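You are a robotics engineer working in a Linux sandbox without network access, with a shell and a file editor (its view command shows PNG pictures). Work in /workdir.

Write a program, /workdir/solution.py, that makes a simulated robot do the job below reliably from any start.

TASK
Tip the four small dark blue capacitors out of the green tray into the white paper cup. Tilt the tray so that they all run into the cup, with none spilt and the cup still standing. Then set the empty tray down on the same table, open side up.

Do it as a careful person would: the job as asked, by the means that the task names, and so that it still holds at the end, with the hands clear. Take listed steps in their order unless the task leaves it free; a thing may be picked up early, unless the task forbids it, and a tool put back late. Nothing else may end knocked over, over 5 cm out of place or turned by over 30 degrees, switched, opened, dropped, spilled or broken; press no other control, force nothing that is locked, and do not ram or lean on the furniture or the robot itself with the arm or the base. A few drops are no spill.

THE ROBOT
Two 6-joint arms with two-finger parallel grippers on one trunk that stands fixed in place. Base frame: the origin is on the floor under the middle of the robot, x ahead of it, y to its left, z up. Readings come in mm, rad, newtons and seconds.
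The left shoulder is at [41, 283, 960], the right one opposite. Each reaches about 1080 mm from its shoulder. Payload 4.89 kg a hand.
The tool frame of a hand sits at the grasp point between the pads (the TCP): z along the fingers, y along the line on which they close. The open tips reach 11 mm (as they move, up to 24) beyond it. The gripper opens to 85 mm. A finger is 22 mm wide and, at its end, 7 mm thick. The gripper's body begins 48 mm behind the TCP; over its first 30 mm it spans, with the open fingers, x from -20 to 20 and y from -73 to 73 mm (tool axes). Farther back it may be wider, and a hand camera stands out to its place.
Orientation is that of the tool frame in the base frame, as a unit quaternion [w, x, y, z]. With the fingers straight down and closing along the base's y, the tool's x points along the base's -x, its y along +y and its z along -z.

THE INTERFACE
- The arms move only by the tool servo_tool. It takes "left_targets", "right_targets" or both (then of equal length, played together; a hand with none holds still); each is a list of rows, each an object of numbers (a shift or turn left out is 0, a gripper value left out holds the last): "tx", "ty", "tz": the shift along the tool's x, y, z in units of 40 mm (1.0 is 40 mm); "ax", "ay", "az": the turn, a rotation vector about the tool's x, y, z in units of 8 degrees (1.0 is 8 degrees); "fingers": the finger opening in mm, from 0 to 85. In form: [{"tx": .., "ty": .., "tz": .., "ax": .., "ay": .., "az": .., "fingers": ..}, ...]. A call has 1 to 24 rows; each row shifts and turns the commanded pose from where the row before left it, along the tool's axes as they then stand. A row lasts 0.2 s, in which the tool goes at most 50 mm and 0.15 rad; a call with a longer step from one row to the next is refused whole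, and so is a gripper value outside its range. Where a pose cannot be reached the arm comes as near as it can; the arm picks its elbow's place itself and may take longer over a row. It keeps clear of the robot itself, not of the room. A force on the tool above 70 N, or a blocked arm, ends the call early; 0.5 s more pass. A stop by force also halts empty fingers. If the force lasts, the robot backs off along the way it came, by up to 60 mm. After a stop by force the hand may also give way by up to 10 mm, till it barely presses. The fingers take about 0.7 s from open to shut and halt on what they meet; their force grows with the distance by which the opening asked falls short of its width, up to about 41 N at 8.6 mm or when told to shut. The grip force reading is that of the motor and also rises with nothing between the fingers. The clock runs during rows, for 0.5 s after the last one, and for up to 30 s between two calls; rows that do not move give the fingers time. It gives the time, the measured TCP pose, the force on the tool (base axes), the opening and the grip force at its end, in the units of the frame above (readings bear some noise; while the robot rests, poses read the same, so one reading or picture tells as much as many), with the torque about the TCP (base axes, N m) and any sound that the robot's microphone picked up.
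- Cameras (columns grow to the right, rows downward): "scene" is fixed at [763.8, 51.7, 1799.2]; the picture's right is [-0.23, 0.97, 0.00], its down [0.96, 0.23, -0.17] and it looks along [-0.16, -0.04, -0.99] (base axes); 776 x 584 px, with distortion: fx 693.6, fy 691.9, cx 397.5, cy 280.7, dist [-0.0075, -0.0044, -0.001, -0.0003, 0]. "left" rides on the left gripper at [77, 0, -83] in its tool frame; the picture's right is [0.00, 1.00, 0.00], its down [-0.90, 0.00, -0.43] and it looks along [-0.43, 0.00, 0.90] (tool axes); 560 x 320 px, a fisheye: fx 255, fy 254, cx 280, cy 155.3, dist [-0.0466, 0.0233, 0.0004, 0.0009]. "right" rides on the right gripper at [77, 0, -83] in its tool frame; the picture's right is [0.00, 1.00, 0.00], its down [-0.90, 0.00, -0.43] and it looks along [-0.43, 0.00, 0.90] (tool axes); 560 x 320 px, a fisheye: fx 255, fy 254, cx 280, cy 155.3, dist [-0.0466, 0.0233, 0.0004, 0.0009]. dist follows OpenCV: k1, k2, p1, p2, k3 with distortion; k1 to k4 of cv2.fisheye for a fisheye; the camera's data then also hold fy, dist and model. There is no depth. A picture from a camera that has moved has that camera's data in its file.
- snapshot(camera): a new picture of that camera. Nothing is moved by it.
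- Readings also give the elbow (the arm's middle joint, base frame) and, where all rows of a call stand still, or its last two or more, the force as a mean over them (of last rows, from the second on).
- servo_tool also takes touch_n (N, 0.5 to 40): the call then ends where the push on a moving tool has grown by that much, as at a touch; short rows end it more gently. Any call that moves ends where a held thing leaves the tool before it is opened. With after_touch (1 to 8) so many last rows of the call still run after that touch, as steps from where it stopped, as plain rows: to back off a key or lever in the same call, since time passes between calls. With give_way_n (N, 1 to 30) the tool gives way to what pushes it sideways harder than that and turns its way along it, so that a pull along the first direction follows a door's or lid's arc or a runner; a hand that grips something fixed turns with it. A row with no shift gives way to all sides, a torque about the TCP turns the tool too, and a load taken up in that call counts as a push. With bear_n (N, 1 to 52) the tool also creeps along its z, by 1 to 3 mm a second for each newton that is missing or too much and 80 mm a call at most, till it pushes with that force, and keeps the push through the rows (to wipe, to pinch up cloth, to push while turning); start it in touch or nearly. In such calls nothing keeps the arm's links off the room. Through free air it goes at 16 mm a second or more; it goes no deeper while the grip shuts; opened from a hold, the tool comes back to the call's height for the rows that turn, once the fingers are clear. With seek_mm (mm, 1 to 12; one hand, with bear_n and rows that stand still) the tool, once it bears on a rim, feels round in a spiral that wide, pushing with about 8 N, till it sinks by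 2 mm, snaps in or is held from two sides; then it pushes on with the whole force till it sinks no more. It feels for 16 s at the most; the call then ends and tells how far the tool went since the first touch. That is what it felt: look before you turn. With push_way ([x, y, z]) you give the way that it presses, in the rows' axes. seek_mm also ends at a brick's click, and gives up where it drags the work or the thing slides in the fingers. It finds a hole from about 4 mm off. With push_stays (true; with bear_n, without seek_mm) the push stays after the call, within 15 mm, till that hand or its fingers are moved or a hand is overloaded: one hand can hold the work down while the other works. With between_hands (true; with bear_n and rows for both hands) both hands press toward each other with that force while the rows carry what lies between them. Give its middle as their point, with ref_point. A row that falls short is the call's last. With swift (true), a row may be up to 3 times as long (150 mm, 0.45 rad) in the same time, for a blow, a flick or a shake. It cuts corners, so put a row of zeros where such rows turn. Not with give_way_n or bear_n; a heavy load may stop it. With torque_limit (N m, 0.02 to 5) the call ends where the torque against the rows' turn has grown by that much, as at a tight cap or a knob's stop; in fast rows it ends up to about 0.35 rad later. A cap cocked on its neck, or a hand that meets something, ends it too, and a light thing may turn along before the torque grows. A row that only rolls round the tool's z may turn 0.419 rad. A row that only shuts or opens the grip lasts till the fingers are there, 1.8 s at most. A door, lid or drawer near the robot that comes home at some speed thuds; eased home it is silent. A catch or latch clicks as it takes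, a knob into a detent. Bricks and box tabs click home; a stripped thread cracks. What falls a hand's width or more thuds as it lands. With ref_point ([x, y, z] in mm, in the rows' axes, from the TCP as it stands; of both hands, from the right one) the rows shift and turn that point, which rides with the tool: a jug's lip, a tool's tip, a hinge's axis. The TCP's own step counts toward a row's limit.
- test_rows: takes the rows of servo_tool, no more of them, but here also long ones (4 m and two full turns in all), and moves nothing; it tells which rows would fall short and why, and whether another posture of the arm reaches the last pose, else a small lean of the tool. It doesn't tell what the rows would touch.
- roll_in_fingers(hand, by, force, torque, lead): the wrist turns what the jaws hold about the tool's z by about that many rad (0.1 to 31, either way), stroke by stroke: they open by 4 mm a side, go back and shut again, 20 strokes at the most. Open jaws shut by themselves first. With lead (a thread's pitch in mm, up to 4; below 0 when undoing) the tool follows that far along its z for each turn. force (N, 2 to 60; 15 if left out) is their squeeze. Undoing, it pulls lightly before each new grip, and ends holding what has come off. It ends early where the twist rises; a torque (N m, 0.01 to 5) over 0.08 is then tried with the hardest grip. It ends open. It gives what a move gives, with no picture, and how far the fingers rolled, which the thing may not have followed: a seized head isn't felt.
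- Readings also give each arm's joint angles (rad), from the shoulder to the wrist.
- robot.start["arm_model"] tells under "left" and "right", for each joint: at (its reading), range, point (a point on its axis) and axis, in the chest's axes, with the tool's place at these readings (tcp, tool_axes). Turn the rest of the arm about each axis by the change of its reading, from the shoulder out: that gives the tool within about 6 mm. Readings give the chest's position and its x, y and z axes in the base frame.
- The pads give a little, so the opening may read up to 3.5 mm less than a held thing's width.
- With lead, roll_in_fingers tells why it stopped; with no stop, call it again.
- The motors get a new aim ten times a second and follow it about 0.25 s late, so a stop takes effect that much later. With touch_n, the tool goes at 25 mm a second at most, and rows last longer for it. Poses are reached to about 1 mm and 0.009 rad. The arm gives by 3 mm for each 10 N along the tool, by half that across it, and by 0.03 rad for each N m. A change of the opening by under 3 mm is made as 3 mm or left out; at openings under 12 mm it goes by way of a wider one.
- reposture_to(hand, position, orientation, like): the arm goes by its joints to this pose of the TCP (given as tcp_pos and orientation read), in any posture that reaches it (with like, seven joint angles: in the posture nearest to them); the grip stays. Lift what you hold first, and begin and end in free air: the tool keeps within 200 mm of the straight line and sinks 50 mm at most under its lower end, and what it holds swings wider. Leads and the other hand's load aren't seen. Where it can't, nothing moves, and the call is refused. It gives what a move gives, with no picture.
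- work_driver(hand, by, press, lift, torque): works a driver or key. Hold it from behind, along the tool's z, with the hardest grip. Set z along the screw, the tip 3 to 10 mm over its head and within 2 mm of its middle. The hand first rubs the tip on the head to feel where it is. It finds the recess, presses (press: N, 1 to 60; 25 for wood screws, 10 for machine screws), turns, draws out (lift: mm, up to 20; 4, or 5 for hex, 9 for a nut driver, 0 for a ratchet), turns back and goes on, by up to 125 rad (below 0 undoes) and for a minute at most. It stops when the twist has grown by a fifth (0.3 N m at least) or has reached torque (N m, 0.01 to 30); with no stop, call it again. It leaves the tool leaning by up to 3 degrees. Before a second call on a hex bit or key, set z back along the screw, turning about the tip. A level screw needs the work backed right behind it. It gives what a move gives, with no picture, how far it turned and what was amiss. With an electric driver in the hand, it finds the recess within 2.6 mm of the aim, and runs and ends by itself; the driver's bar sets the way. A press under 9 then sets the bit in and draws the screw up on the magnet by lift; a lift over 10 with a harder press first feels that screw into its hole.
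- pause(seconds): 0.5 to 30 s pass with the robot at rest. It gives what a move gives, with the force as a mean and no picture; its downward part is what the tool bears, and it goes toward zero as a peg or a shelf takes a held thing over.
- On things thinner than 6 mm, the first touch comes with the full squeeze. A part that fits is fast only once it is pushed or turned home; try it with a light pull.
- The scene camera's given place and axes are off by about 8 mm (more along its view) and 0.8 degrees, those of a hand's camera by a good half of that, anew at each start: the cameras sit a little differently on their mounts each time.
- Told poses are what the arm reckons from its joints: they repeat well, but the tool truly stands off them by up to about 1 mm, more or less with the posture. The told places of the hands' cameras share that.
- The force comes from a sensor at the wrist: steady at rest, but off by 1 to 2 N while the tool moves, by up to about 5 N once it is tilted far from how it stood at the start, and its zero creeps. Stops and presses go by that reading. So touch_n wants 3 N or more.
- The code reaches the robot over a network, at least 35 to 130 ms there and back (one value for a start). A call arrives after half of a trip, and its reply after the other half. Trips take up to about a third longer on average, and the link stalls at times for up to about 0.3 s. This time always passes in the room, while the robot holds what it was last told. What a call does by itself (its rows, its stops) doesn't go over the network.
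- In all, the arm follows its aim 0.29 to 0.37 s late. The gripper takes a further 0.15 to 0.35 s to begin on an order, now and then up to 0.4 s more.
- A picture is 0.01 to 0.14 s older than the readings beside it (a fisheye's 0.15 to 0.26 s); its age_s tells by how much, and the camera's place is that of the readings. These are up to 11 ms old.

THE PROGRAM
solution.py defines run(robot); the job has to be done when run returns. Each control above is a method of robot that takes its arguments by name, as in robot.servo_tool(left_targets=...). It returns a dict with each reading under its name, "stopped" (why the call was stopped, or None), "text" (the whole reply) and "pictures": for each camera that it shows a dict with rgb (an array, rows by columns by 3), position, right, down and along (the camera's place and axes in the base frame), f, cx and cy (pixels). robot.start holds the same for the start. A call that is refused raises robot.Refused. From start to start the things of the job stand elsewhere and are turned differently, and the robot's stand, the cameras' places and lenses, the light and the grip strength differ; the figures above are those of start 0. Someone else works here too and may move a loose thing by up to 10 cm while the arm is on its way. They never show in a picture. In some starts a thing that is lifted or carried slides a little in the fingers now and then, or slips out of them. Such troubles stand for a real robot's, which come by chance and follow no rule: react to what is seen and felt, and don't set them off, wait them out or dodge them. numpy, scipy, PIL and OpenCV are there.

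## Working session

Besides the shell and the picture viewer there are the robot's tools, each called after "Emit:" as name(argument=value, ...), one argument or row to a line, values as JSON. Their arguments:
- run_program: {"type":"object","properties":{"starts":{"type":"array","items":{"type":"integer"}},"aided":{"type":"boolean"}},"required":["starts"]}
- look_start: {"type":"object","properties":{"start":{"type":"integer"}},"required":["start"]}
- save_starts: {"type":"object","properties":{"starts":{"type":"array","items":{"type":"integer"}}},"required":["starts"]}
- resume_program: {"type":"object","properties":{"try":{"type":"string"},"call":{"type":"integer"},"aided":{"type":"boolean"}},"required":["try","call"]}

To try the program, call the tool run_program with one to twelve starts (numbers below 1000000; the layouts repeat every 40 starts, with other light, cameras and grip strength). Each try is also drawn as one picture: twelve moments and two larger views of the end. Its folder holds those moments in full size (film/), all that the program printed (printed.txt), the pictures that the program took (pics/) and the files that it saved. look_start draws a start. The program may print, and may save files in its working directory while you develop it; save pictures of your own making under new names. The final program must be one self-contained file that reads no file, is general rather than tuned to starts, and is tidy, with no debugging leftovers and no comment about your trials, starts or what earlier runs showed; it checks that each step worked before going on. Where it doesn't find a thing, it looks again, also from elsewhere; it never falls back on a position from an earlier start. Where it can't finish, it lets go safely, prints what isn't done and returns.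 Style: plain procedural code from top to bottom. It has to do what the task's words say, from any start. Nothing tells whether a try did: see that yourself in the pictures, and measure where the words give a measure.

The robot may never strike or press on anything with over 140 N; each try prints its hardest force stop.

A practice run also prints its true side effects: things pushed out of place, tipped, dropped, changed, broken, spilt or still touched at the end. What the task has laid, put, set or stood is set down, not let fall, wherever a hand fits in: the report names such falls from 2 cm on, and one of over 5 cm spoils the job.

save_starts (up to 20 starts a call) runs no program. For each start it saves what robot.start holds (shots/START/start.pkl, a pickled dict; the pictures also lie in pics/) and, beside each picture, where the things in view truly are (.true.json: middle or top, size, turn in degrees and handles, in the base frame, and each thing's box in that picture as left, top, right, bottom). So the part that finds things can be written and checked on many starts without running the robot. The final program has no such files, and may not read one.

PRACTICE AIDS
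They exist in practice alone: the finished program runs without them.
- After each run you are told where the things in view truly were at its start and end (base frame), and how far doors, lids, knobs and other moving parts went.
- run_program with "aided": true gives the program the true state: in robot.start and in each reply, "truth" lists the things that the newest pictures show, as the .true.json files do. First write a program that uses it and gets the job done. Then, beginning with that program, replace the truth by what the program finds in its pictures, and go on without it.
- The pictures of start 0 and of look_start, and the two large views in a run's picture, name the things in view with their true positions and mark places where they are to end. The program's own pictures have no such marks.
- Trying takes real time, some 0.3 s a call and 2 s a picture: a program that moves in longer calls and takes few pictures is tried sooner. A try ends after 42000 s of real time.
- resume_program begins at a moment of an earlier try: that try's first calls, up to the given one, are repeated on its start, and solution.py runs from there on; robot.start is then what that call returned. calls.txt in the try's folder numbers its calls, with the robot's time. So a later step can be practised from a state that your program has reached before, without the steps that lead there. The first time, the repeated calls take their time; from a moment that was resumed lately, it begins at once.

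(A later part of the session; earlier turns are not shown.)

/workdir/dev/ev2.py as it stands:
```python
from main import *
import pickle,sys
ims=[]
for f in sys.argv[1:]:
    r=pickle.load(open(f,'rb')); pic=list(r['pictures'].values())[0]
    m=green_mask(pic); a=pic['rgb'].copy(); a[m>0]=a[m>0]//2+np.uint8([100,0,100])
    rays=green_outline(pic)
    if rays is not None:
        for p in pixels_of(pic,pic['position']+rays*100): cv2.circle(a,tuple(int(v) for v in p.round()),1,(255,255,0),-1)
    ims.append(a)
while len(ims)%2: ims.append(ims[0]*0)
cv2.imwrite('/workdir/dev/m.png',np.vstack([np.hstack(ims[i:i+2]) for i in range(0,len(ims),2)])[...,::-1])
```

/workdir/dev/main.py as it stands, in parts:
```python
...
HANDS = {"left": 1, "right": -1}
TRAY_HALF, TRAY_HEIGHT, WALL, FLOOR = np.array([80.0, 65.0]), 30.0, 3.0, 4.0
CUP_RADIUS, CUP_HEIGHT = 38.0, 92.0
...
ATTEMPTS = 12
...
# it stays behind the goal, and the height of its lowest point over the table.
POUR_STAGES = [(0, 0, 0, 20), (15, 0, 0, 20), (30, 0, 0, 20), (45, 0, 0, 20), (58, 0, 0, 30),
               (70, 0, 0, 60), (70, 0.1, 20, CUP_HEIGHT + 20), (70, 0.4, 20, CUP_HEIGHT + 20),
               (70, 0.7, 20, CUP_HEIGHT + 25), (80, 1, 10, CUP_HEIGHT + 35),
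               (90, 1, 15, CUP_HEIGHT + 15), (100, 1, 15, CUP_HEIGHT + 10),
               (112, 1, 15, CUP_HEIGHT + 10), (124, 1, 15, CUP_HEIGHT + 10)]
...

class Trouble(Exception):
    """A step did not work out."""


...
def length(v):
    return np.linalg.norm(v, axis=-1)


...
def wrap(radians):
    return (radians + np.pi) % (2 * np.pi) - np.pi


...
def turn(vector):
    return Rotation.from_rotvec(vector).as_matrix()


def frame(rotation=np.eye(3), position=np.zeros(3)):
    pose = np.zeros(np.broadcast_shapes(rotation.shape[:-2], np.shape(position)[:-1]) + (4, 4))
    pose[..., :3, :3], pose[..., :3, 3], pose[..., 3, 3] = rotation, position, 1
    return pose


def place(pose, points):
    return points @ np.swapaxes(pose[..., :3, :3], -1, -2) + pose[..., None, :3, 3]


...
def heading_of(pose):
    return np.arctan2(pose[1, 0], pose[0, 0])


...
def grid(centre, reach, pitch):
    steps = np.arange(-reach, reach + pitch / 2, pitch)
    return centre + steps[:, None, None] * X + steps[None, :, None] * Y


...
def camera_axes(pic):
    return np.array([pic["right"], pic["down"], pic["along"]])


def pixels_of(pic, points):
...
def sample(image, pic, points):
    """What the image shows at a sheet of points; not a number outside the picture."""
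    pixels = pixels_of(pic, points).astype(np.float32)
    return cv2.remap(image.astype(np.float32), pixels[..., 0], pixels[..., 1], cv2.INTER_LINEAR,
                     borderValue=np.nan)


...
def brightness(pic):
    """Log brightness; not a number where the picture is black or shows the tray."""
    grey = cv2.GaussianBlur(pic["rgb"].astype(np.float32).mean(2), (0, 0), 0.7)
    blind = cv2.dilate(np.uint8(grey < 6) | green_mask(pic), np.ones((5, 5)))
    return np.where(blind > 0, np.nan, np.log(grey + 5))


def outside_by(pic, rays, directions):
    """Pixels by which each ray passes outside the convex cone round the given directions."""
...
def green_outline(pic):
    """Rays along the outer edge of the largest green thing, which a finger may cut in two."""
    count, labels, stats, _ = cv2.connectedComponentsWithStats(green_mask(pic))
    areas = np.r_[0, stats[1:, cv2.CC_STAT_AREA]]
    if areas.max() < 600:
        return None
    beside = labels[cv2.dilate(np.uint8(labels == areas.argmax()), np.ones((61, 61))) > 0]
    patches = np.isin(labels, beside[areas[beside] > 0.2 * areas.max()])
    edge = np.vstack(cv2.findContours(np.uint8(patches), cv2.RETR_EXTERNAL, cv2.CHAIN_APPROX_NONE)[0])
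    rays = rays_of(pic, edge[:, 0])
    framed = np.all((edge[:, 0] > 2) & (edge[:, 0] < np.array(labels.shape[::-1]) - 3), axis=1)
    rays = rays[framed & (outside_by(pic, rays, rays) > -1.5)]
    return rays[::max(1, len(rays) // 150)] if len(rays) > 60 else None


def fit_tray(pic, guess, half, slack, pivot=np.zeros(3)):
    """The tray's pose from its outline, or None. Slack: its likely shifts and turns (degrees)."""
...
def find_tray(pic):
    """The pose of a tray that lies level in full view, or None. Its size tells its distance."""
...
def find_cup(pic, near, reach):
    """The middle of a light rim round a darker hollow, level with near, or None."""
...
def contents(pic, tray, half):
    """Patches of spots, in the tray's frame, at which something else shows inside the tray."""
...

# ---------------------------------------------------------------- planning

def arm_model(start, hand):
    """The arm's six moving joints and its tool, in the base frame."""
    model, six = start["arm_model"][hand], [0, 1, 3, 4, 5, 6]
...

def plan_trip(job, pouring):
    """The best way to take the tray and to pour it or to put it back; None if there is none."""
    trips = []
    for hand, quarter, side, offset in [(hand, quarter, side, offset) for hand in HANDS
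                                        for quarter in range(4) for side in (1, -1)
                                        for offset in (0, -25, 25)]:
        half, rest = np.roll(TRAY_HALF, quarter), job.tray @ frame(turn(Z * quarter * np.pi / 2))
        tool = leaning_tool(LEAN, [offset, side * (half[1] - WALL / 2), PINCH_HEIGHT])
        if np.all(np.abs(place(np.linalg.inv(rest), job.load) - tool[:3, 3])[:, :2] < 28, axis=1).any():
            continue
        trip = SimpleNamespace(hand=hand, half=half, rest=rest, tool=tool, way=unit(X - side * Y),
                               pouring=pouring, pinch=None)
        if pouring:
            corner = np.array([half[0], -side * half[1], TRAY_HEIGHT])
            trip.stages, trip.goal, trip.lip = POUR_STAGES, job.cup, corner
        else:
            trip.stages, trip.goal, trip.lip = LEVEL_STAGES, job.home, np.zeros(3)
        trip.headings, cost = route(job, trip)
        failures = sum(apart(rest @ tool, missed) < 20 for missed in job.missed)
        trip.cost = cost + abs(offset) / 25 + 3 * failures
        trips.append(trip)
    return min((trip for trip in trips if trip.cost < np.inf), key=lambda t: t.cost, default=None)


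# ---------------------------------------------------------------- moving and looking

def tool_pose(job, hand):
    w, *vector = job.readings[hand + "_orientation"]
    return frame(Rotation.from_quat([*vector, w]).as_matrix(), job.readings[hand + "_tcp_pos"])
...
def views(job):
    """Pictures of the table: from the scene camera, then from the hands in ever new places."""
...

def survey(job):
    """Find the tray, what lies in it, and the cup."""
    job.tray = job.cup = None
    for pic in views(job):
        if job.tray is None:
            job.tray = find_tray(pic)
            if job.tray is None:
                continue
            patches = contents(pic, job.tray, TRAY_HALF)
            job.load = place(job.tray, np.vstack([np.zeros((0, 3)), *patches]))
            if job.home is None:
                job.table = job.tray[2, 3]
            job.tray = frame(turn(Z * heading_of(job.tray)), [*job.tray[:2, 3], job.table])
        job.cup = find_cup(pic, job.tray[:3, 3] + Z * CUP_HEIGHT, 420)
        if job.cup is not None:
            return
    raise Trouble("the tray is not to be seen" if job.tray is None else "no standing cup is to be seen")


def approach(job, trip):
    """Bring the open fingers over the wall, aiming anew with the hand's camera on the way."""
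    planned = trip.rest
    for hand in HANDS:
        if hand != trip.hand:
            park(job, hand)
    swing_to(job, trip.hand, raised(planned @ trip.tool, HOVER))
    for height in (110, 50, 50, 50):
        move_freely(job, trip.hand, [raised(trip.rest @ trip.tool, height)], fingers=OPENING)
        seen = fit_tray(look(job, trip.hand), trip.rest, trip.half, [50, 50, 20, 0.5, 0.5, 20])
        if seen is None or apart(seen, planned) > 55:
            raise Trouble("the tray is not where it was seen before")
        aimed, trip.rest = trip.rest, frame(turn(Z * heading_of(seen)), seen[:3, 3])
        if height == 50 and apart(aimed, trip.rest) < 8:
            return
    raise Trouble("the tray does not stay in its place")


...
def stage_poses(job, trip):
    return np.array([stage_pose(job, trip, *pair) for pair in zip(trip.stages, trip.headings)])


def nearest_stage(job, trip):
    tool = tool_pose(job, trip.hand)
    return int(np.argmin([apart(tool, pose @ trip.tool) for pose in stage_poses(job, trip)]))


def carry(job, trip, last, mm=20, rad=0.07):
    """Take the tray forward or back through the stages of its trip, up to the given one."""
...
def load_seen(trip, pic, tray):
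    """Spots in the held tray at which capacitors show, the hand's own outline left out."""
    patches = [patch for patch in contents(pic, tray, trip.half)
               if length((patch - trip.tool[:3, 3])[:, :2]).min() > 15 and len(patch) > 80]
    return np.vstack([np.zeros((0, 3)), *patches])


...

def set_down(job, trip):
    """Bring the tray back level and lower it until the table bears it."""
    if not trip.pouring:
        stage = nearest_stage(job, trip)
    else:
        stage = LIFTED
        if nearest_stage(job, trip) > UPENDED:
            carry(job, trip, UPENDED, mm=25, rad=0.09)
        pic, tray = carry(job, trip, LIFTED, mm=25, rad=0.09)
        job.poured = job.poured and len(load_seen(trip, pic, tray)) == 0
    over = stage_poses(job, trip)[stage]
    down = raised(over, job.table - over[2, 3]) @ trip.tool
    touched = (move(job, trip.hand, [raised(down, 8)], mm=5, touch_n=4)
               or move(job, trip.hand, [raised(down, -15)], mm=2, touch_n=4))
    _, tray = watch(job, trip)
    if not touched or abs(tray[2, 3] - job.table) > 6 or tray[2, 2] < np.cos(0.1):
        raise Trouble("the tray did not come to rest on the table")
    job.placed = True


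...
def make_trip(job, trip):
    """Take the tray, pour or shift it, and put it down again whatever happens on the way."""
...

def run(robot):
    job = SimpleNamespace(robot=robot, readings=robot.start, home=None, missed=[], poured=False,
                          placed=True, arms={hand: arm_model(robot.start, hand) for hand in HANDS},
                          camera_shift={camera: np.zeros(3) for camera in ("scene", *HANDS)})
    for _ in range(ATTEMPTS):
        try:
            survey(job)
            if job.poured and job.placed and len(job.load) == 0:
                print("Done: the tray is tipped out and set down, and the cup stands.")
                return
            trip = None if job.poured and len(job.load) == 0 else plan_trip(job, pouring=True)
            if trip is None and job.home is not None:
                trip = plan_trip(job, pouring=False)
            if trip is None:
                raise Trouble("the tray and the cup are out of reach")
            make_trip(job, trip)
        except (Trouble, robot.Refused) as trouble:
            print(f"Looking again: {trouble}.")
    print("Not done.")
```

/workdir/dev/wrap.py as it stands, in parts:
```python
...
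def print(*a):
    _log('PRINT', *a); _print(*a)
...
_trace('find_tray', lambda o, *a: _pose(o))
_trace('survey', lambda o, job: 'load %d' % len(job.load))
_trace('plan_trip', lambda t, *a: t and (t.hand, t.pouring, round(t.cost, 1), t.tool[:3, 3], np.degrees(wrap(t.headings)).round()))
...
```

```bash
cd /workdir; cat > dev/short.py <<'EOF'
import sys,re
for d in sys.argv[1:]:
    print('==',d)
    for l in open(d+'/log.txt').read().split('\n'):
        m=re.match(r"(\d+) snap (\w+) (.*)",l)
        if m:
            t=re.findall(r"\('(\w+)', \[(.*?)\], (.*?), (.*?)\)",m.group(3))
            print(m.group(1),m.group(2)[0],' '.join(f"{n}[{c.replace('.0','').replace(', ',' ')}|{y.replace('.0','')},{ti}]" for n,c,y,ti in t if n=='pri' or m.group(2)=='scene'),end=' ')
            continue
        if l.startswith('    watch'): print('slide',l.split('slide')[1]); continue
        if 'left the tool' in l or 'thud' in l or 'REFUSED' in l or ('stopped' in l and 'changed by' not in l): print('\n  !',re.sub(r' F \[.*?\]','',l)[:130]); continue
        if l.startswith('PRINT') or l.startswith('    plan') or l.startswith('    pinch') or l.startswith('    survey'): print('\n  ',l.strip()[:100])
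EOF
python dev/short.py runs/007_start1 | grep -v '^$'; python - <<'EOF'
import cv2,glob,pickle,numpy as np
ims=[]
for s in (3,6):
    fs=sorted(glob.glob(f'/workdir/runs/007_start{s}/p*.pkl'))
    r=pickle.load(open(fs[-1],'rb')); a=r['pictures']['scene']['rgb']
    c=[t for t in r['truth'] if t['name']=='paper cup'][0]; l,t,rr,b=[int(v) for v in c['box']]
    cx,cy=(l+rr)//2,(t+b)//2
    ims.append(cv2.resize(a[max(0,cy-120):cy+120,cx-120:cx+240],None,fx=2,fy=2,interpolation=cv2.INTER_CUBIC)[:400])
cv2.imwrite('/workdir/dev/m.png',np.hstack(ims)[...,::-1])
EOF
```

```text
== runs/007_start1
3 s pri[810 170 755|-90,0] pap[829 -51 786|177,0] 
   survey load 377
   plan_trip ('left', True, np.float64(0.4), array([ 0. , 63.5, 29.9]), array([-90., -90., -90., -90., 
6 l pri[810 170 755|-90,0] 8 l pri[810 170 755|-90,0] 13 l pri[815 170 755|-90,0] 
   pinch table 739.7 shift [ 4.4  0.  -3.4] pinch [ 1.8 63.5 29.8]
15 l pri[815 169 755|-90,0] slide  [ 0.7  0.4 19.1] [-0.6 -0.7 -0.5]
   PRINT Putting the tray down: the tray has slid too far in the fingers.
17 l pri[817 168 767|-90,5] slide  [-2.1  1.6 22.5] [-2.6 -0.2 -3.7]
20 l pri[815 169 755|-89,0] slide  [-1.9  1.2 22.6] [-2.3 -0.1 -3.2]
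24 s pri[815 169 755|-89,0] pap[829 -51 786|177,0] 
   survey load 368
   plan_trip ('left', True, np.float64(0.4), array([ 0. , 63.5, 29.9]), array([-89., -89., -89., -89., 
27 l pri[815 169 755|-89,0] 29 l pri[815 169 755|-89,0] 34 l pri[815 169 755|-89,0] 
   pinch table 739.7 shift [ 4.3  0.  -3.4] pinch [ 0.2 63.5 29.9]
36 l pri[815 169 774|-89,1] slide  [ 0.7 -0.2 -0.2] [-0.3 -0.1 -0.4]
37 s pri[815 169 774|-89,1] pap[829 -51 786|177,0] 
  ! 38 servo left 15 t 57.2 [873.8, 161.8, 832.5] w 0.0 25.3  stopped in row 9 (left hand): the held thing left the tool; the commande
   PRINT Looking again: the tray has left the fingers.
42 s pri[819 172 755|-91,0] pap[829 -51 786|177,0] 
   survey load 778
   plan_trip ('left', True, np.float64(0.4), array([ 0. , 63.5, 29.9]), array([-91., -91., -91., -91., 
45 l pri[819 172 755|-91,0] 47 l pri[819 172 755|-91,0] 52 l pri[820 172 755|-91,0] 
   pinch table 739.7 shift [ 4.3  0.  -3.6] pinch [-0.4 63.5 29.9]
54 l pri[819 172 774|-90,0] slide  [ 0.5 -0.  -0.3] [-0.3 -0.2 -0.3]
55 s pri[819 172 774|-90,0] pap[829 -51 786|177,0] 57 l pri[820 171 823|-86,30] slide  [ 0.9 -0.2  0.1] [-0.5 -0.5 -0.2]
59 l pri[818 171 899|-64,70] slide  [ 2.2 -0.7  0.1] [-0.9 -0.8 -0.2]
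61 l pri[871 -17 965|-64,79] slide  [-0.  -0.8  2.1] [-0.7 -2.2 -0. ]
63 l pri[855 -15 968|-62,80] slide  [ 0.1 -0.9  1.7] [-0.8 -2.2 -0. ]
65 l pri[829 -32 942|-42,101] slide  [ 0.1 -0.8  2.2] [-0.7 -2.3  0. ]
  ! 66 servo left 23 t 105.3 [793.1, -115.5, 960.5] w 2.9 27.0 thud, thud, thud 
67 l pri[798 -56 932|-23,124] slide  [-0.3 -0.9  2.1] [-0.8 -1.7 -0. ]
  ! 68 servo left 24 t 110.8 [849.9, 138.1, 947.6] w 0.0 25.5 thud stopped in row 24 (left hand): the held thing left the tool; the co
   PRINT Looking again: the tray has left the fingers.
72 s pri[962 159 755|-100,0] pap[826 -49 786|-178,0] 
   survey load 0
   plan_trip ('left', False, np.float64(1.8), array([  0. , -63.5,  29.9]), array([-100., -100., -100.,
75 l pri[962 159 755|-100,0] 
   PRINT Looking again: the tray is not where it was seen before.
79 s pri[962 159 755|-100,0] pap[826 -49 786|-178,0] 
   survey load 0
   plan_trip ('left', False, np.float64(2.6), array([ 25. , -63.5,  29.9]), array([-100., -100., -108.,
82 l pri[962 159 755|-100,0] 84 l pri[962 159 755|-100,0] 89 l pri[963 159 755|-101,0] 
   pinch table 739.7 shift [ 5.4  0.  -5.1] pinch [ 26.2 -63.5  29.9]
91 l pri[962 158 759|-100,4] slide  [-2.3 -0.7 24.1] [1.5 0.5 1.8]
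   PRINT Putting the tray down: the tray has slid too far in the fingers.
94 l pri[964 160 755|-100,0] slide  [-1.4 -0.6 23. ] [1.3 1.1 1.3]
98 s pri[965 160 755|-100,0] pap[826 -49 786|-178,0] 
   survey load 0
   PRINT Done: the tray is tipped out and set down, and the cup stands.Traceback (most recent call last):
  File "<stdin>", line 6, in <module>
KeyError: 'box'
```

View /workdir/dev/m.png

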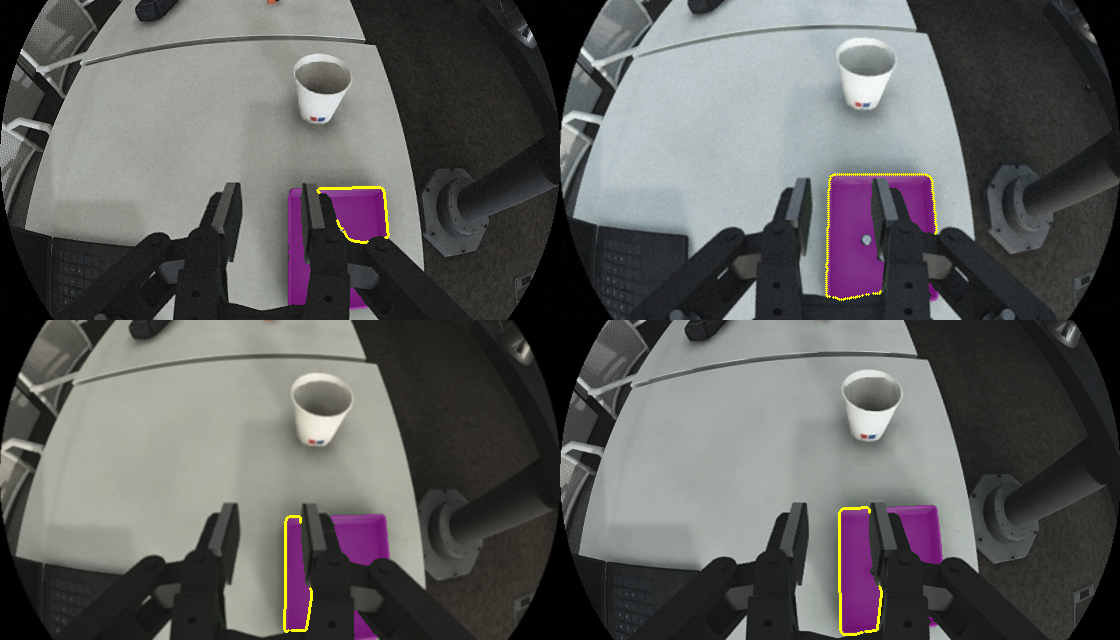

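```bash
cd /workdir; python dev/ev2.py runs/007_start1/p075_left.pkl runs/007_start1/p082_left.pkl; cd dev; python - <<'EOF'
import cv2,glob,pickle,numpy as np
from main import *
ims=[]
for s in (3,6):
    fs=sorted(glob.glob(f'/workdir/runs/007_start{s}/p*.pkl'))
    r=pickle.load(open(fs[-1],'rb')); pic=r['pictures']['scene']; a=pic['rgb']
    c=[t for t in r['truth'] if t['name']=='paper cup'][0]
    cx,cy=pixels_of(pic,np.array(c['centre'])).astype(int)
    ims.append(cv2.warpAffine(a,np.array([[2,0,200-2*cx],[0,2,200-2*cy]],float),(560,400),flags=cv2.INTER_CUBIC))
    for f in fs[-6:]:
        r=pickle.load(open(f,'rb')); print(s,f[-14:],[t['centre'] for t in r['truth'] if t['name']=='capacitor'])
cv2.imwrite('m.png',np.vstack([cv2.imread('m.png'),np.hstack(ims)[...,::-1]]))
EOF
```

```text
3 /p024_left.pkl [[755.0, -192.0, 853.0], [745.0, -176.0, 870.0], [757.0, -200.0, 861.0], [750.0, -184.0, 862.0]]
3 /p026_left.pkl [[714.0, -209.0, 764.0], [729.0, -188.0, 752.0], [738.0, -202.0, 752.0], [716.0, -203.0, 752.0]]
3 /p028_left.pkl [[714.0, -209.0, 764.0], [729.0, -188.0, 752.0], [738.0, -202.0, 752.0], [716.0, -203.0, 752.0]]
3 /p030_left.pkl [[714.0, -209.0, 764.0], [729.0, -188.0, 752.0], [738.0, -202.0, 752.0], [716.0, -203.0, 752.0]]
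3 /p033_left.pkl [[714.0, -209.0, 764.0], [729.0, -188.0, 752.0], [738.0, -202.0, 752.0], [716.0, -203.0, 752.0]]
3 p037_scene.pkl [[714.0, -209.0, 764.0], [729.0, -188.0, 752.0], [738.0, -202.0, 752.0], [716.0, -203.0, 752.0]]
6 /p024_left.pkl [[799.0, 14.0, 856.0], [786.0, 26.0, 874.0], [804.0, 6.0, 865.0], [793.0, 20.0, 865.0]]
6 /p026_left.pkl [[773.0, -25.0, 774.0], [765.0, 8.0, 757.0], [769.0, -22.0, 757.0], [760.0, -4.0, 757.0]]
6 /p028_left.pkl [[773.0, -25.0, 774.0], [765.0, 8.0, 757.0], [769.0, -22.0, 757.0], [760.0, -4.0, 757.0]]
6 /p030_left.pkl [[773.0, -25.0, 774.0], [765.0, 8.0, 757.0], [769.0, -22.0, 757.0], [760.0, -4.0, 757.0]]
6 /p033_left.pkl [[773.0, -25.0, 774.0], [765.0, 8.0, 757.0], [769.0, -22.0, 757.0], [760.0, -4.0, 757.0]]
6 p037_scene.pkl [[773.0, -25.0, 774.0], [765.0, 8.0, 757.0], [769.0, -22.0, 757.0], [760.0, -4.0, 757.0]]
```

View /workdir/dev/m.png

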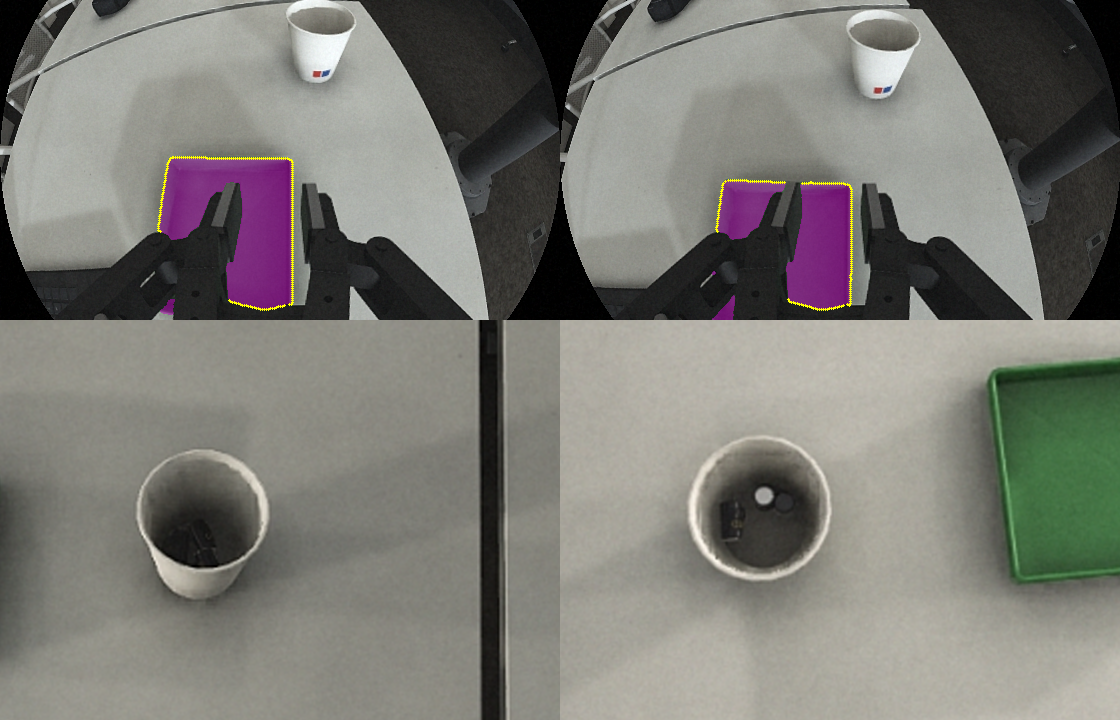

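```bash
cd /workdir/dev; cat > ev3.py <<'EOF'
import main
from main import *
import pickle,glob,re,sys
np.set_printoptions(suppress=True,linewidth=220,precision=1)
rng=np.random.default_rng(0)
E={}
for d in sorted(glob.glob('/workdir/runs/00[5-9]*')):
    seen=set()
    for f in sorted(glob.glob(d+'/p*_[lr]*.pkl')):
        r=pickle.load(open(f,'rb')); h=list(r['pictures'])[0]; pic=r['pictures'][h]; R=r['readings']
        if R[h+'_gripper_width']<20: continue
        t=[t for t in r['truth'] if t['name']=='print tray'][0]
        key=(round(R[h+'_tcp_pos'][2]/30),tuple(t['centre']))
        if key in seen: continue
        seen.add(key)
        T=frame(turn(Z*np.radians(t['yaw'])),np.array(t['centre'])-15*Z)
        for k in range(3):
            G=frame(position=rng.uniform(-22,22,3))@T@frame(turn(Z*rng.uniform(-.03,.03)))
            S=fit_tray(pic,G,TRAY_HALF,[50,50,20,.5,.5,20])
            hh=int(round((R[h+'_tcp_pos'][2]-770)/60))
            e=np.full(3,99.) if S is None else S[:3,3]-T[:3,3]
            E.setdefault(hh,[]).append(e)
            if np.abs(e).max()>14 and k==0: print(f[14:],hh,e)
for k in sorted(E): e=np.array(E[k]); ok=e[:,0]!=99; print(k,len(e),(~ok).sum(),e[ok].mean(0),e[ok].std(0),np.abs(e[ok]).max(0))
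EOF
python ev3.py; python - <<'EOF'
s=open('main.py').read()
s=s.replace('''    rays = rays[framed & (outside_by(pic, rays, rays) > -1.5)]
''','''    right, down, along = camera_axes(pic) @ rays.T
    on_hand = (pic.get("model") == "fisheye") & (down > 0.35 * along) & (np.abs(right) < 0.9 * along)
    rays = rays[framed & ~on_hand & (outside_by(pic, rays, rays) > -1.5)]
''')
open('main.py','w').write(s)
EOF
echo; python ev3.py
```

```text
007_start1/p075_left.pkl 2 [99. 99. 99.]
1 57 0 [ 1.1 -2.7 -1.4] [2.9 2.6 3.9] [5.3 6.8 7.7]
2 39 1 [ 1.4 -3.5 -2.3] [3.  1.8 3.2] [5.3 7.1 6.4]
3 30 1 [ 1.2 -1.2 -0.3] [3.2 3.6 5. ] [5.9 8.8 9.7]
5 3 0 [ 2.7 -0.9 -2.1] [0.1 0.  0.2] [2.8 0.9 2.3]

005_start17/p006_right.pkl 3 [  5.9  -3.5 -19.9]
1 57 0 [ 1.1 -2.7 -1.4] [2.9 2.6 3.9] [5.2 6.7 7.7]
2 39 0 [ 1.5 -3.1 -1.5] [3.  1.6 3.1] [5.1 6.2 5.9]
3 30 0 [ 0.8 -1.1  1. ] [3.3 3.2 5.8] [ 5.9  5.9 19.9]
5 3 0 [ 2.7 -0.9 -2.1] [0.1 0.  0.2] [2.8 0.9 2.3]
```

```bash
cd /workdir/dev; cat > ev_plan.py <<'EOF'
import main
from main import *
import pickle,time,sys
from multiprocessing import Pool
np.set_printoptions(suppress=True,linewidth=220,precision=1)
st=pickle.load(open('/workdir/shots/8/start.pkl','rb'))
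arms={h:arm_model(st,h) for h in HANDS}
C=CUP_HEIGHT
END=[(80,1,10,C+35),(90,1,15,C+15),(100,1,15,C+10),(112,1,15,C+10),(124,1,15,C+10)]
S={'A':main.POUR_STAGES,
 'B':[(0,0,0,20),(15,0,0,20),(30,0,0,20),(30,0,0,60),(30,0.1,20,C+15),(38,0.4,20,C+15),(50,0.65,20,C+20),(65,0.85,15,C+25)]+END,
 'B2':[(0,0,0,20),(15,0,0,20),(30,0,0,20),(30,0,0,50),(30,0,0,80),(30,0.1,20,C+15),(35,0.3,20,C+15),(42,0.5,20,C+15),(54,0.7,20,C+20),(67,0.85,15,C+25)]+END}
def one(a):
    name,tray,cup=a; main.POUR_STAGES=S[name]
    job=SimpleNamespace(arms=arms,tray=tray,table=740.,cup=cup,load=np.zeros((0,3)),missed=[],home=None)
    t=plan_trip(job,True)
    return (np.inf,None,0) if t is None else (t.cost,t.hand[0],np.degrees(np.abs(wrap(np.diff(t.headings))).sum()))
if __name__=='__main__':
  with Pool() as P:
    for name in S:
        rng=np.random.default_rng(0)
        L=[(x,y) for x in(710,760,810,860) for y in(20,70,120,170,220)]
        o=P.map(one,[(name,frame(turn(Z*np.pi/2),[x,y,740.]),np.array([x+19,y-221,832.])) for x,y in L])
        print(name,' '.join('%s%.1f/%d'%(h,c,s) for c,h,s in o))
        for what in('tray','cup'):
            A=[]
            for i in range(80):
                x,y=L[rng.integers(20)]; a=rng.uniform(0,6.28); d=rng.uniform(50,100)*np.array([np.cos(a),np.sin(a),0]); d[0]=max(d[0],-60)
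                A.append((name,frame(turn(Z*(np.pi/2+(what=='tray')*rng.uniform(-.4,.4))),np.array([x,y,740.])+d*(what=='tray')),np.array([x+19,y-221,832.])+d*(what=='cup')))
            o=P.map(one,A); bad=[(a[1][:2,3].round().tolist(),a[2][:2].round().tolist()) for a,r in zip(A,o) if r[1] is None]
            print('  ',what,len(bad),np.round(np.median([r[0] for r in o]),1),bad[:6])
EOF
nproc; OMP_NUM_THREADS=1 timeout 550 python ev_plan.py
```

```text
2
A l0.4/22 l0.4/14 l0.4/14 l0.4/7 l0.3/7 l0.5/30 l0.4/14 l0.4/7 l0.4/7 l0.3/7 r0.6/67 r0.5/67 l0.4/14 l0.4/7 l0.3/0 r0.8/67 r1.3/67 l1.0/30 l0.7/14 l0.6/7
   tray 3 0.4 [([922.0, 94.0], [879.0, -151.0]), ([781.0, -73.0], [829.0, -201.0]), ([807.0, -73.0], [829.0, -201.0])]
   cup 0 0.4 []
B l0.4/22 l0.4/14 l0.4/14 l0.4/7 l0.3/7 l0.5/22 l0.4/14 l0.4/7 l0.3/7 l0.3/7 r0.6/67 r0.5/60 l0.4/14 l0.3/7 l0.3/7 r0.9/67 r1.1/75 l1.5/37 l0.8/14 l0.6/7
   tray 3 0.4 [([922.0, 94.0], [879.0, -151.0]), ([781.0, -73.0], [829.0, -201.0]), ([807.0, -73.0], [829.0, -201.0])]
   cup 0 0.4 []
B2 l0.4/22 l0.4/14 l0.4/14 l0.3/7 l0.3/7 l0.5/22 l0.4/14 l0.4/7 l0.3/7 l0.3/7 r0.6/67 r0.5/60 l0.4/14 l0.3/7 l0.3/7 r0.9/67 r1.1/75 l1.5/37 l0.8/14 l0.6/7
   tray 3 0.4 [([922.0, 94.0], [879.0, -151.0]), ([781.0, -73.0], [829.0, -201.0]), ([807.0, -73.0], [829.0, -201.0])]
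   cup 0 0.4 []
```

```bash
cd /workdir/dev; python - <<'EOF'
s=open('main.py').read()
a=s.index('POUR_STAGES = '); b=s.index('class Trouble')
s=s[:a]+'''POUR_STAGES = [(0, 0, 0, 20), (15, 0, 0, 20), (30, 0, 0, 20), (30, 0, 0, 50), (30, 0, 0, 80),
               (30, 0.1, 20, CUP_HEIGHT + 15), (35, 0.3, 20, CUP_HEIGHT + 15),
               (42, 0.5, 20, CUP_HEIGHT + 15), (54, 0.7, 20, CUP_HEIGHT + 20),
               (67, 0.85, 15, CUP_HEIGHT + 25), (80, 1, 10, CUP_HEIGHT + 35),
               (90, 1, 15, CUP_HEIGHT + 18), (100, 1, 18, CUP_HEIGHT + 11),
               (113, 1, 18, CUP_HEIGHT + 11), (126, 1, 18, CUP_HEIGHT + 11)]
LIFTED, GATHERED, RAISED, OVER_CUP, BRINK, TIPPED = 0, 2, 5, 10, 12, 14
LEVEL_STAGES = [(0, share, 0, 30) for share in np.linspace(0, 1, 5)]


'''+s[b:]
s=s.replace("UPENDED","RAISED")
s=s.replace('''def plan_trip(job, pouring):
    """The best way to take the tray and to pour it or to put it back; None if there is none."""''','''def plan_trip(job, stages, goal):
    """The best way to take the tray and bring it to the goal, or None."""''')
s=s.replace('''                               pouring=pouring, pinch=None)
        if pouring:
            corner = np.array([half[0], -side * half[1], TRAY_HEIGHT])
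            trip.stages, trip.goal, trip.lip = POUR_STAGES, job.cup, corner
        else:
            trip.stages, trip.goal, trip.lip = LEVEL_STAGES, job.home, np.zeros(3)
''','''                               stages=stages, goal=goal, pouring=stages is POUR_STAGES)
        trip.lip = np.array([half[0], -side * half[1], TRAY_HEIGHT]) * trip.pouring
''')
s=s.replace('''

# ---------------------------------------------------------------- moving and looking
''','''

def choose_trip(job):
    """Pour if that is still to do. A tray that has fallen far goes back to its place first."""
    here = job.tray[:3, 3]
    pour_it, put_back = (POUR_STAGES, job.cup), (LEVEL_STAGES, job.home)
    if job.poured:
        wishes = [put_back, (LEVEL_STAGES, here)]
    elif length((here - job.home)[:2]) < 50:
        wishes = [pour_it] if job.placed else [pour_it, put_back]
    else:
        wishes = [pour_it, put_back] if job.placed else [put_back, pour_it]
    return next(filter(None, (plan_trip(job, *wish) for wish in wishes)), None)


# ---------------------------------------------------------------- moving and looking
''')
s=s.replace('''

# ---------------------------------------------------------------- planning
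''','''

def strays(pic, before, cup):
    """Places round the cup where a small dark thing lies that the earlier picture did not show."""
    spots = grid(cup + Z * (6 - CUP_HEIGHT), 450, 1.5)
    now, then = (sample(brightness(picture), picture, spots) for picture in (pic, before))
    ground = cv2.morphologyEx(np.nan_to_num(now), cv2.MORPH_CLOSE, np.ones((35, 35)))
    dark = (now < ground - 0.6) & (now < then - np.nanmedian(then - now) - 0.6)
    at_rim = pic["position"] + (spots - pic["position"]) * (
        (cup[2] - pic["position"][2]) / (spots[..., 2:] - pic["position"][2]))
    count, labels = cv2.connectedComponents(np.uint8(dark & (length(at_rim - cup) > CUP_RADIUS + 2)))
    patches = [spots[labels == label] for label in range(1, count)]
    return [patch.mean(0) for patch in patches if 25 < len(patch) < 500]


# ---------------------------------------------------------------- planning
''')
a=s.index('def survey'); b=s.index('def approach')
s=s[:a]+'''def survey(job):
    """Find the tray, what lies in it, and the cup. Return whether they were found."""
    job.tray = job.cup = scene = None
    for pic in views(job):
        scene = scene or pic
        if job.tray is None and (tray := find_tray(pic)) is not None:
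            job.load = place(tray, np.vstack([np.zeros((0, 3)), *contents(pic, tray, TRAY_HALF)]))
            job.poured = job.poured and len(job.load) == 0
            if job.home is None:
                job.home, job.table, job.first_view = tray[:3, 3], tray[2, 3], scene
            job.tray = frame(turn(Z * heading_of(tray)), [*tray[:2, 3], job.table])
        if job.tray is not None:
            job.cup = find_cup(pic, job.tray[:3, 3] + Z * CUP_HEIGHT, 420)
        if job.cup is not None:
            job.strays = strays(scene, job.first_view, job.cup)
            return True
    return False


'''+s[b:]
s=s.replace('''    if job.home is None:
        job.home, job.table = trip.rest[:3, 3], level
''','''    if not job.table_felt:
        job.table, job.table_felt = level, True
        if length((trip.rest[:3, 3] - job.home)[:2]) < 50:
            job.home = trip.rest[:3, 3]
''')
a=s.index('def set_down'); b=s.index('    over = stage_poses')
s=s[:a]+'''def set_down(job, trip):
    """Bring the tray back level and lower it until the table bears it."""
    for stage in (RAISED, LIFTED):
        if trip.pouring and nearest_stage(job, trip) > stage:
            pic, tray = carry(job, trip, stage, mm=25, rad=0.09)
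            job.poured = job.poured and len(load_seen(trip, pic, tray)) == 0
'''+s[b:].replace("stage_poses(job, trip)[stage]","stage_poses(job, trip)[LIFTED if trip.pouring else nearest_stage(job, trip)]")
a=s.index('def run(robot)')
s=s[:a]+'''def not_done(job):
    """What the job still lacks."""
    checks = [(job.tray is not None, "the tray is not to be seen"),
              (job.tray is None or job.cup is not None, "no standing cup is to be seen"),
              (job.poured, "the tray is not tipped out into the cup"),
              (not job.strays, "something lies spilt beside the cup"),
              (job.placed, "the tray has fallen and is not set down again")]
    return [lack for met, lack in checks if not met]


def run(robot):
    job = SimpleNamespace(robot=robot, readings=robot.start, tray=None, cup=None, home=None,
                          strays=[], missed=[], table_felt=False, poured=False, placed=True,
                          arms={hand: arm_model(robot.start, hand) for hand in HANDS},
                          camera_shift={camera: np.zeros(3) for camera in ("scene", *HANDS)})
    for attempts_left in range(ATTEMPTS, -1, -1):
        try:
            if not survey(job) or job.poured and job.placed or not attempts_left:
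                break
            trip = choose_trip(job)
            if trip is None:
                print("The tray and the cup are out of reach.")
                break
            make_trip(job, trip)
        except (Trouble, robot.Refused) as trouble:
            print(f"Looking again: {trouble}.")
    lacks = not_done(job)
    print("Not done: " + "; ".join(lacks) + "." if lacks else "Done.")
'''
open('main.py','w').write(s)
w=open('wrap.py').read()
w=w.replace("'load %d' % len(job.load)","'load %d strays %s' % (len(job.load), job.strays)")
open('wrap.py','w').write(w)
EOF
cd ..; cat dev/main.py dev/wrap.py > solution.py; python -c "import ast;ast.parse(open('solution.py').read())"
```

```text
(no output)
```

Emit:
run_program(
  starts=[1,40,41,42,43,44,45,46,47,48,49,50],
  aided=true,
)

```text
start 1: the program ran to its end; ended at 127 s after 77 calls; force stops 0; side effects: none; picture: runs/008_start1/film.png
truly, at the start (base frame, mm): print tray middle [810.0, 170.0, 755.0], turned -90.0 degrees; paper cup middle [829.0, -51.0, 786.0], turned 177.0 degrees; capacitor middle [810.0, 150.0, 755.0], turned 180.0 degrees; capacitor middle [810.0, 190.0, 755.0], turned 180.0 degrees; capacitor middle [830.0, 170.0, 755.0], turned 180.0 degrees; capacitor middle [790.0, 170.0, 755.0], turned 180.0 degrees; third wall-side table top top [1045.0, 584.0, 740.0], turned -89.0 degrees
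truly, at the end (base frame, mm): print tray middle [831.0, 172.0, 755.0], turned -92.0 degrees; paper cup middle [827.0, -61.0, 786.0], turned -180.0 degrees; capacitor middle [817.0, -73.0, 764.0], turned 22.0 degrees; capacitor middle [829.0, -76.0, 752.0], turned -80.0 degrees; capacitor middle [813.0, -54.0, 752.0], turned -31.0 degrees; capacitor middle [838.0, -57.0, 753.0], turned -173.0 degrees; third wall-side table top top [1045.0, 584.0, 740.0], turned -89.0 degrees
truly, parts that move: laptop lid turns from 0 (shut) to 135 (open) degrees: 108 at the start, 108 to 108 on the way, 108 at the end
Looking again: the tray has left the fingers.
Putting the tray down: the tray has slid too far in the fingers.
Done.

start 40: the program ran to its end; ended at 62 s after 40 calls; force stops 0; side effects: none; picture: runs/008_start40/film.png
truly, at the start (base frame, mm): print tray middle [810.0, 220.0, 755.0], turned -90.0 degrees; paper cup middle [829.0, 0.0, 786.0], turned 177.0 degrees; capacitor middle [810.0, 200.0, 755.0], turned -180.0 degrees; capacitor middle [810.0, 240.0, 755.0], turned -180.0 degrees; capacitor middle [830.0, 220.0, 755.0], turned -180.0 degrees; capacitor middle [790.0, 220.0, 755.0], turned -180.0 degrees; third wall-side table top top [1045.0, 634.0, 740.0], turned -89.0 degrees
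truly, at the end (base frame, mm): print tray middle [808.0, 220.0, 755.0], turned -91.0 degrees; paper cup middle [826.0, -3.0, 786.0], turned 177.0 degrees; capacitor middle [828.0, -4.0, 758.0], turned 124.0 degrees; capacitor middle [842.0, 0.0, 752.0], turned 4.0 degrees; capacitor middle [826.0, -18.0, 752.0], turned -89.0 degrees; capacitor middle [811.0, 1.0, 752.0], turned 171.0 degrees; third wall-side table top top [1045.0, 634.0, 740.0], turned -89.0 degrees
Done.

start 41: the program ran to its end; ended at 65 s after 40 calls; force stops 0; side effects: none; picture: runs/008_start41/film.png
truly, at the start (base frame, mm): print tray middle [810.0, 170.0, 755.0], turned -90.0 degrees; paper cup middle [829.0, -51.0, 786.0], turned 177.0 degrees; capacitor middle [810.0, 150.0, 755.0], turned 180.0 degrees; capacitor middle [810.0, 190.0, 755.0], turned 180.0 degrees; capacitor middle [830.0, 170.0, 755.0], turned 180.0 degrees; capacitor middle [790.0, 170.0, 755.0], turned 180.0 degrees; third wall-side table top top [1045.0, 584.0, 740.0], turned -89.0 degrees
truly, at the end (base frame, mm): print tray middle [808.0, 168.0, 755.0], turned -92.0 degrees; paper cup middle [828.0, -52.0, 786.0], turned 178.0 degrees; capacitor middle [831.0, -38.0, 757.0], turned -91.0 degrees; capacitor middle [843.0, -55.0, 752.0], turned -3.0 degrees; capacitor middle [818.0, -65.0, 757.0], turned 119.0 degrees; capacitor middle [815.0, -40.0, 757.0], turned 119.0 degrees; third wall-side table top top [1045.0, 584.0, 740.0], turned -89.0 degrees
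Done.

start 42: the program ran to its end; ended at 66 s after 39 calls; force stops 0; side effects: none; picture: runs/008_start42/film.png
truly, at the start (base frame, mm): print tray middle [860.0, 120.0, 755.0], turned -90.0 degrees; paper cup middle [879.0, -101.0, 786.0], turned 177.0 degrees; capacitor middle [860.0, 100.0, 755.0], turned 180.0 degrees; capacitor middle [860.0, 140.0, 755.0], turned 180.0 degrees; capacitor middle [880.0, 120.0, 755.0], turned 180.0 degrees; capacitor middle [840.0, 120.0, 755.0], turned 180.0 degrees; third wall-side table top top [1095.0, 533.0, 740.0], turned -89.0 degrees
truly, at the end (base frame, mm): print tray middle [862.0, 122.0, 755.0], turned -91.0 degrees; paper cup middle [877.0, -107.0, 786.0], turned -179.0 degrees; capacitor middle [866.0, -107.0, 753.0], turned -84.0 degrees; capacitor middle [872.0, -90.0, 757.0], turned 139.0 degrees; capacitor middle [886.0, -120.0, 757.0], turned -172.0 degrees; capacitor middle [889.0, -104.0, 752.0], turned -71.0 degrees; third wall-side table top top [1095.0, 533.0, 740.0], turned -89.0 degrees
Done.

start 43: the program ran to its end; ended at 67 s after 40 calls; force stops 0; side effects: none; picture: runs/008_start43/film.png
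truly, at the start (base frame, mm): print tray middle [710.0, 20.0, 755.0], turned -90.0 degrees; paper cup middle [729.0, -200.0, 786.0], turned 177.0 degrees; capacitor middle [710.0, 0.0, 755.0], turned -180.0 degrees; capacitor middle [710.0, 40.0, 755.0], turned -180.0 degrees; capacitor middle [730.0, 20.0, 755.0], turned -180.0 degrees; capacitor middle [690.0, 20.0, 755.0], turned -180.0 degrees; third wall-side table top top [945.0, 434.0, 740.0], turned -89.0 degrees
truly, at the end (base frame, mm): print tray middle [715.0, 17.0, 755.0], turned -90.0 degrees; paper cup middle [719.0, -202.0, 786.0], turned -180.0 degrees; capacitor middle [726.0, -215.0, 757.0], turned 43.0 degrees; capacitor middle [712.0, -187.0, 757.0], turned 83.0 degrees; capacitor middle [706.0, -209.0, 752.0], turned 33.0 degrees; capacitor middle [717.0, -202.0, 757.0], turned 52.0 degrees; third wall-side table top top [945.0, 434.0, 740.0], turned -89.0 degrees
Done.

start 44: the program ran to its end; ended at 68 s after 41 calls; force stops 0; side effects: none; picture: runs/008_start44/film.png
truly, at the start (base frame, mm): print tray middle [860.0, 120.0, 755.0], turned -90.0 degrees; paper cup middle [879.0, -100.0, 786.0], turned 177.0 degrees; capacitor middle [860.0, 100.0, 755.0], turned -180.0 degrees; capacitor middle [860.0, 140.0, 755.0], turned -180.0 degrees; capacitor middle [880.0, 120.0, 755.0], turned -180.0 degrees; capacitor middle [840.0, 120.0, 755.0], turned -180.0 degrees; third wall-side table top top [1095.0, 534.0, 740.0], turned -89.0 degrees
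truly, at the end (base frame, mm): print tray middle [858.0, 126.0, 755.0], turned -90.0 degrees; paper cup middle [878.0, -103.0, 786.0], turned 176.0 degrees; capacitor middle [876.0, -108.0, 757.0], turned -121.0 degrees; capacitor middle [862.0, -104.0, 752.0], turned -180.0 degrees; capacitor middle [888.0, -114.0, 753.0], turned 134.0 degrees; capacitor middle [881.0, -91.0, 752.0], turned -5.0 degrees; third wall-side table top top [1095.0, 534.0, 740.0], turned -89.0 degrees
Done.

start 45: the program ran to its end; ended at 64 s after 38 calls; force stops 0; side effects: none; picture: runs/008_start45/film.png
truly, at the start (base frame, mm): print tray middle [860.0, 170.0, 755.0], turned -90.0 degrees; paper cup middle [879.0, -51.0, 786.0], turned 177.0 degrees; capacitor middle [860.0, 150.0, 755.0], turned 180.0 degrees; capacitor middle [860.0, 190.0, 755.0], turned 180.0 degrees; capacitor middle [880.0, 170.0, 755.0], turned 180.0 degrees; capacitor middle [840.0, 170.0, 755.0], turned 180.0 degrees; third wall-side table top top [1095.0, 583.0, 740.0], turned -89.0 degrees
truly, at the end (base frame, mm): print tray middle [863.0, 166.0, 755.0], turned -89.0 degrees; paper cup middle [876.0, -53.0, 786.0], turned 177.0 degrees; capacitor middle [888.0, -59.0, 765.0], turned 65.0 degrees; capacitor middle [870.0, -39.0, 752.0], turned 107.0 degrees; capacitor middle [884.0, -59.0, 752.0], turned -38.0 degrees; capacitor middle [864.0, -56.0, 752.0], turned 117.0 degrees; third wall-side table top top [1095.0, 583.0, 740.0], turned -89.0 degrees
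Done.

start 46: the program ran to its end; ended at 161 s after 106 calls; force stops 0; side effects: none; picture: runs/008_start46/film.png
truly, at the start (base frame, mm): print tray middle [760.0, 220.0, 755.0], turned -90.0 degrees; paper cup middle [779.0, 0.0, 786.0], turned 177.0 degrees; capacitor middle [760.0, 200.0, 755.0], turned -180.0 degrees; capacitor middle [760.0, 240.0, 755.0], turned -180.0 degrees; capacitor middle [780.0, 220.0, 755.0], turned -180.0 degrees; capacitor middle [740.0, 220.0, 755.0], turned -180.0 degrees; third wall-side table top top [995.0, 634.0, 740.0], turned -89.0 degrees
truly, at the end (base frame, mm): print tray middle [770.0, 222.0, 755.0], turned -91.0 degrees; paper cup middle [776.0, -7.0, 786.0], turned 178.0 degrees; capacitor middle [774.0, -14.0, 752.0], turned 154.0 degrees; capacitor middle [784.0, -23.0, 757.0], turned -71.0 degrees; capacitor middle [776.0, 8.0, 752.0], turned -85.0 degrees; capacitor middle [760.0, -13.0, 757.0], turned 88.0 degrees; third wall-side table top top [995.0, 634.0, 740.0], turned -89.0 degrees
Looking again: the tray has left the fingers.
Putting the tray down: the tray has slid too far in the fingers.
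Looking again: the tray has left the fingers.
Done.

start 47: the program ran to its end; ended at 66 s after 41 calls; force stops 0; side effects: none; picture: runs/008_start47/film.png
truly, at the start (base frame, mm): print tray middle [860.0, 120.0, 755.0], turned -90.0 degrees; paper cup middle [879.0, -101.0, 786.0], turned 177.0 degrees; capacitor middle [860.0, 100.0, 755.0], turned 180.0 degrees; capacitor middle [860.0, 140.0, 755.0], turned 180.0 degrees; capacitor middle [880.0, 120.0, 755.0], turned 180.0 degrees; capacitor middle [840.0, 120.0, 755.0], turned 180.0 degrees; third wall-side table top top [1095.0, 533.0, 740.0], turned -89.0 degrees
truly, at the end (base frame, mm): print tray middle [861.0, 120.0, 755.0], turned -91.0 degrees; paper cup middle [874.0, -103.0, 786.0], turned 176.0 degrees; capacitor middle [864.0, -108.0, 752.0], turned -51.0 degrees; capacitor middle [868.0, -89.0, 752.0], turned -67.0 degrees; capacitor middle [884.0, -96.0, 752.0], turned 119.0 degrees; capacitor middle [880.0, -117.0, 753.0], turned 114.0 degrees; third wall-side table top top [1095.0, 533.0, 740.0], turned -89.0 degrees
Done.

start 48: the program ran to its end; ended at 63 s after 38 calls; force stops 0; side effects: none; picture: runs/008_start48/film.png
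truly, at the start (base frame, mm): print tray middle [710.0, 120.0, 755.0], turned -90.0 degrees; paper cup middle [729.0, -101.0, 786.0], turned 177.0 degrees; capacitor middle [710.0, 100.0, 755.0], turned 180.0 degrees; capacitor middle [710.0, 140.0, 755.0], turned 180.0 degrees; capacitor middle [730.0, 120.0, 755.0], turned 180.0 degrees; capacitor middle [690.0, 120.0, 755.0], turned 180.0 degrees; third wall-side table top top [945.0, 534.0, 740.0], turned -89.0 degrees
truly, at the end (base frame, mm): print tray middle [712.0, 117.0, 755.0], turned -91.0 degrees; paper cup middle [723.0, -107.0, 786.0], turned -180.0 degrees; capacitor middle [709.0, -114.0, 752.0], turned -150.0 degrees; capacitor middle [711.0, -95.0, 757.0], turned 58.0 degrees; capacitor middle [731.0, -117.0, 753.0], turned 108.0 degrees; capacitor middle [720.0, -103.0, 757.0], turned 93.0 degrees; third wall-side table top top [945.0, 534.0, 740.0], turned -89.0 degrees
Done.

start 49: the program ran to its end; ended at 65 s after 38 calls; force stops 0; side effects: none; picture: runs/008_start49/film.png
truly, at the start (base frame, mm): print tray middle [710.0, 20.0, 755.0], turned -90.0 degrees; paper cup middle [729.0, -201.0, 786.0], turned 177.0 degrees; capacitor middle [710.0, 0.0, 755.0], turned 180.0 degrees; capacitor middle [710.0, 40.0, 755.0], turned 180.0 degrees; capacitor middle [730.0, 20.0, 755.0], turned 180.0 degrees; capacitor middle [690.0, 20.0, 755.0], turned 180.0 degrees; third wall-side table top top [945.0, 434.0, 740.0], turned -89.0 degrees
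truly, at the end (base frame, mm): print tray middle [712.0, 19.0, 755.0], turned -89.0 degrees; paper cup middle [721.0, -205.0, 786.0], turned -177.0 degrees; capacitor middle [706.0, -204.0, 752.0], turned -2.0 degrees; capacitor middle [727.0, -194.0, 752.0], turned 151.0 degrees; capacitor middle [738.0, -202.0, 757.0], turned 89.0 degrees; capacitor middle [723.0, -217.0, 752.0], turned -20.0 degrees; third wall-side table top top [945.0, 434.0, 740.0], turned -89.0 degrees
Done.

start 50: the program ran to its end; ended at 65 s after 38 calls; force stops 0; side effects: none; picture: runs/008_start50/film.png
truly, at the start (base frame, mm): print tray middle [760.0, 170.0, 755.0], turned -90.0 degrees; paper cup middle [779.0, -51.0, 786.0], turned 177.0 degrees; capacitor middle [760.0, 150.0, 755.0], turned 180.0 degrees; capacitor middle [760.0, 190.0, 755.0], turned 180.0 degrees; capacitor middle [780.0, 170.0, 755.0], turned 180.0 degrees; capacitor middle [740.0, 170.0, 755.0], turned 180.0 degrees; third wall-side table top top [995.0, 584.0, 740.0], turned -89.0 degrees
truly, at the end (base frame, mm): print tray middle [761.0, 171.0, 755.0], turned -90.0 degrees; paper cup middle [775.0, -57.0, 786.0], turned 172.0 degrees; capacitor middle [768.0, -73.0, 757.0], turned 87.0 degrees; capacitor middle [759.0, -64.0, 757.0], turned -5.0 degrees; capacitor middle [785.0, -52.0, 752.0], turned -32.0 degrees; third wall-side table top top [995.0, 584.0, 740.0], turned -89.0 degrees
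Done.
```

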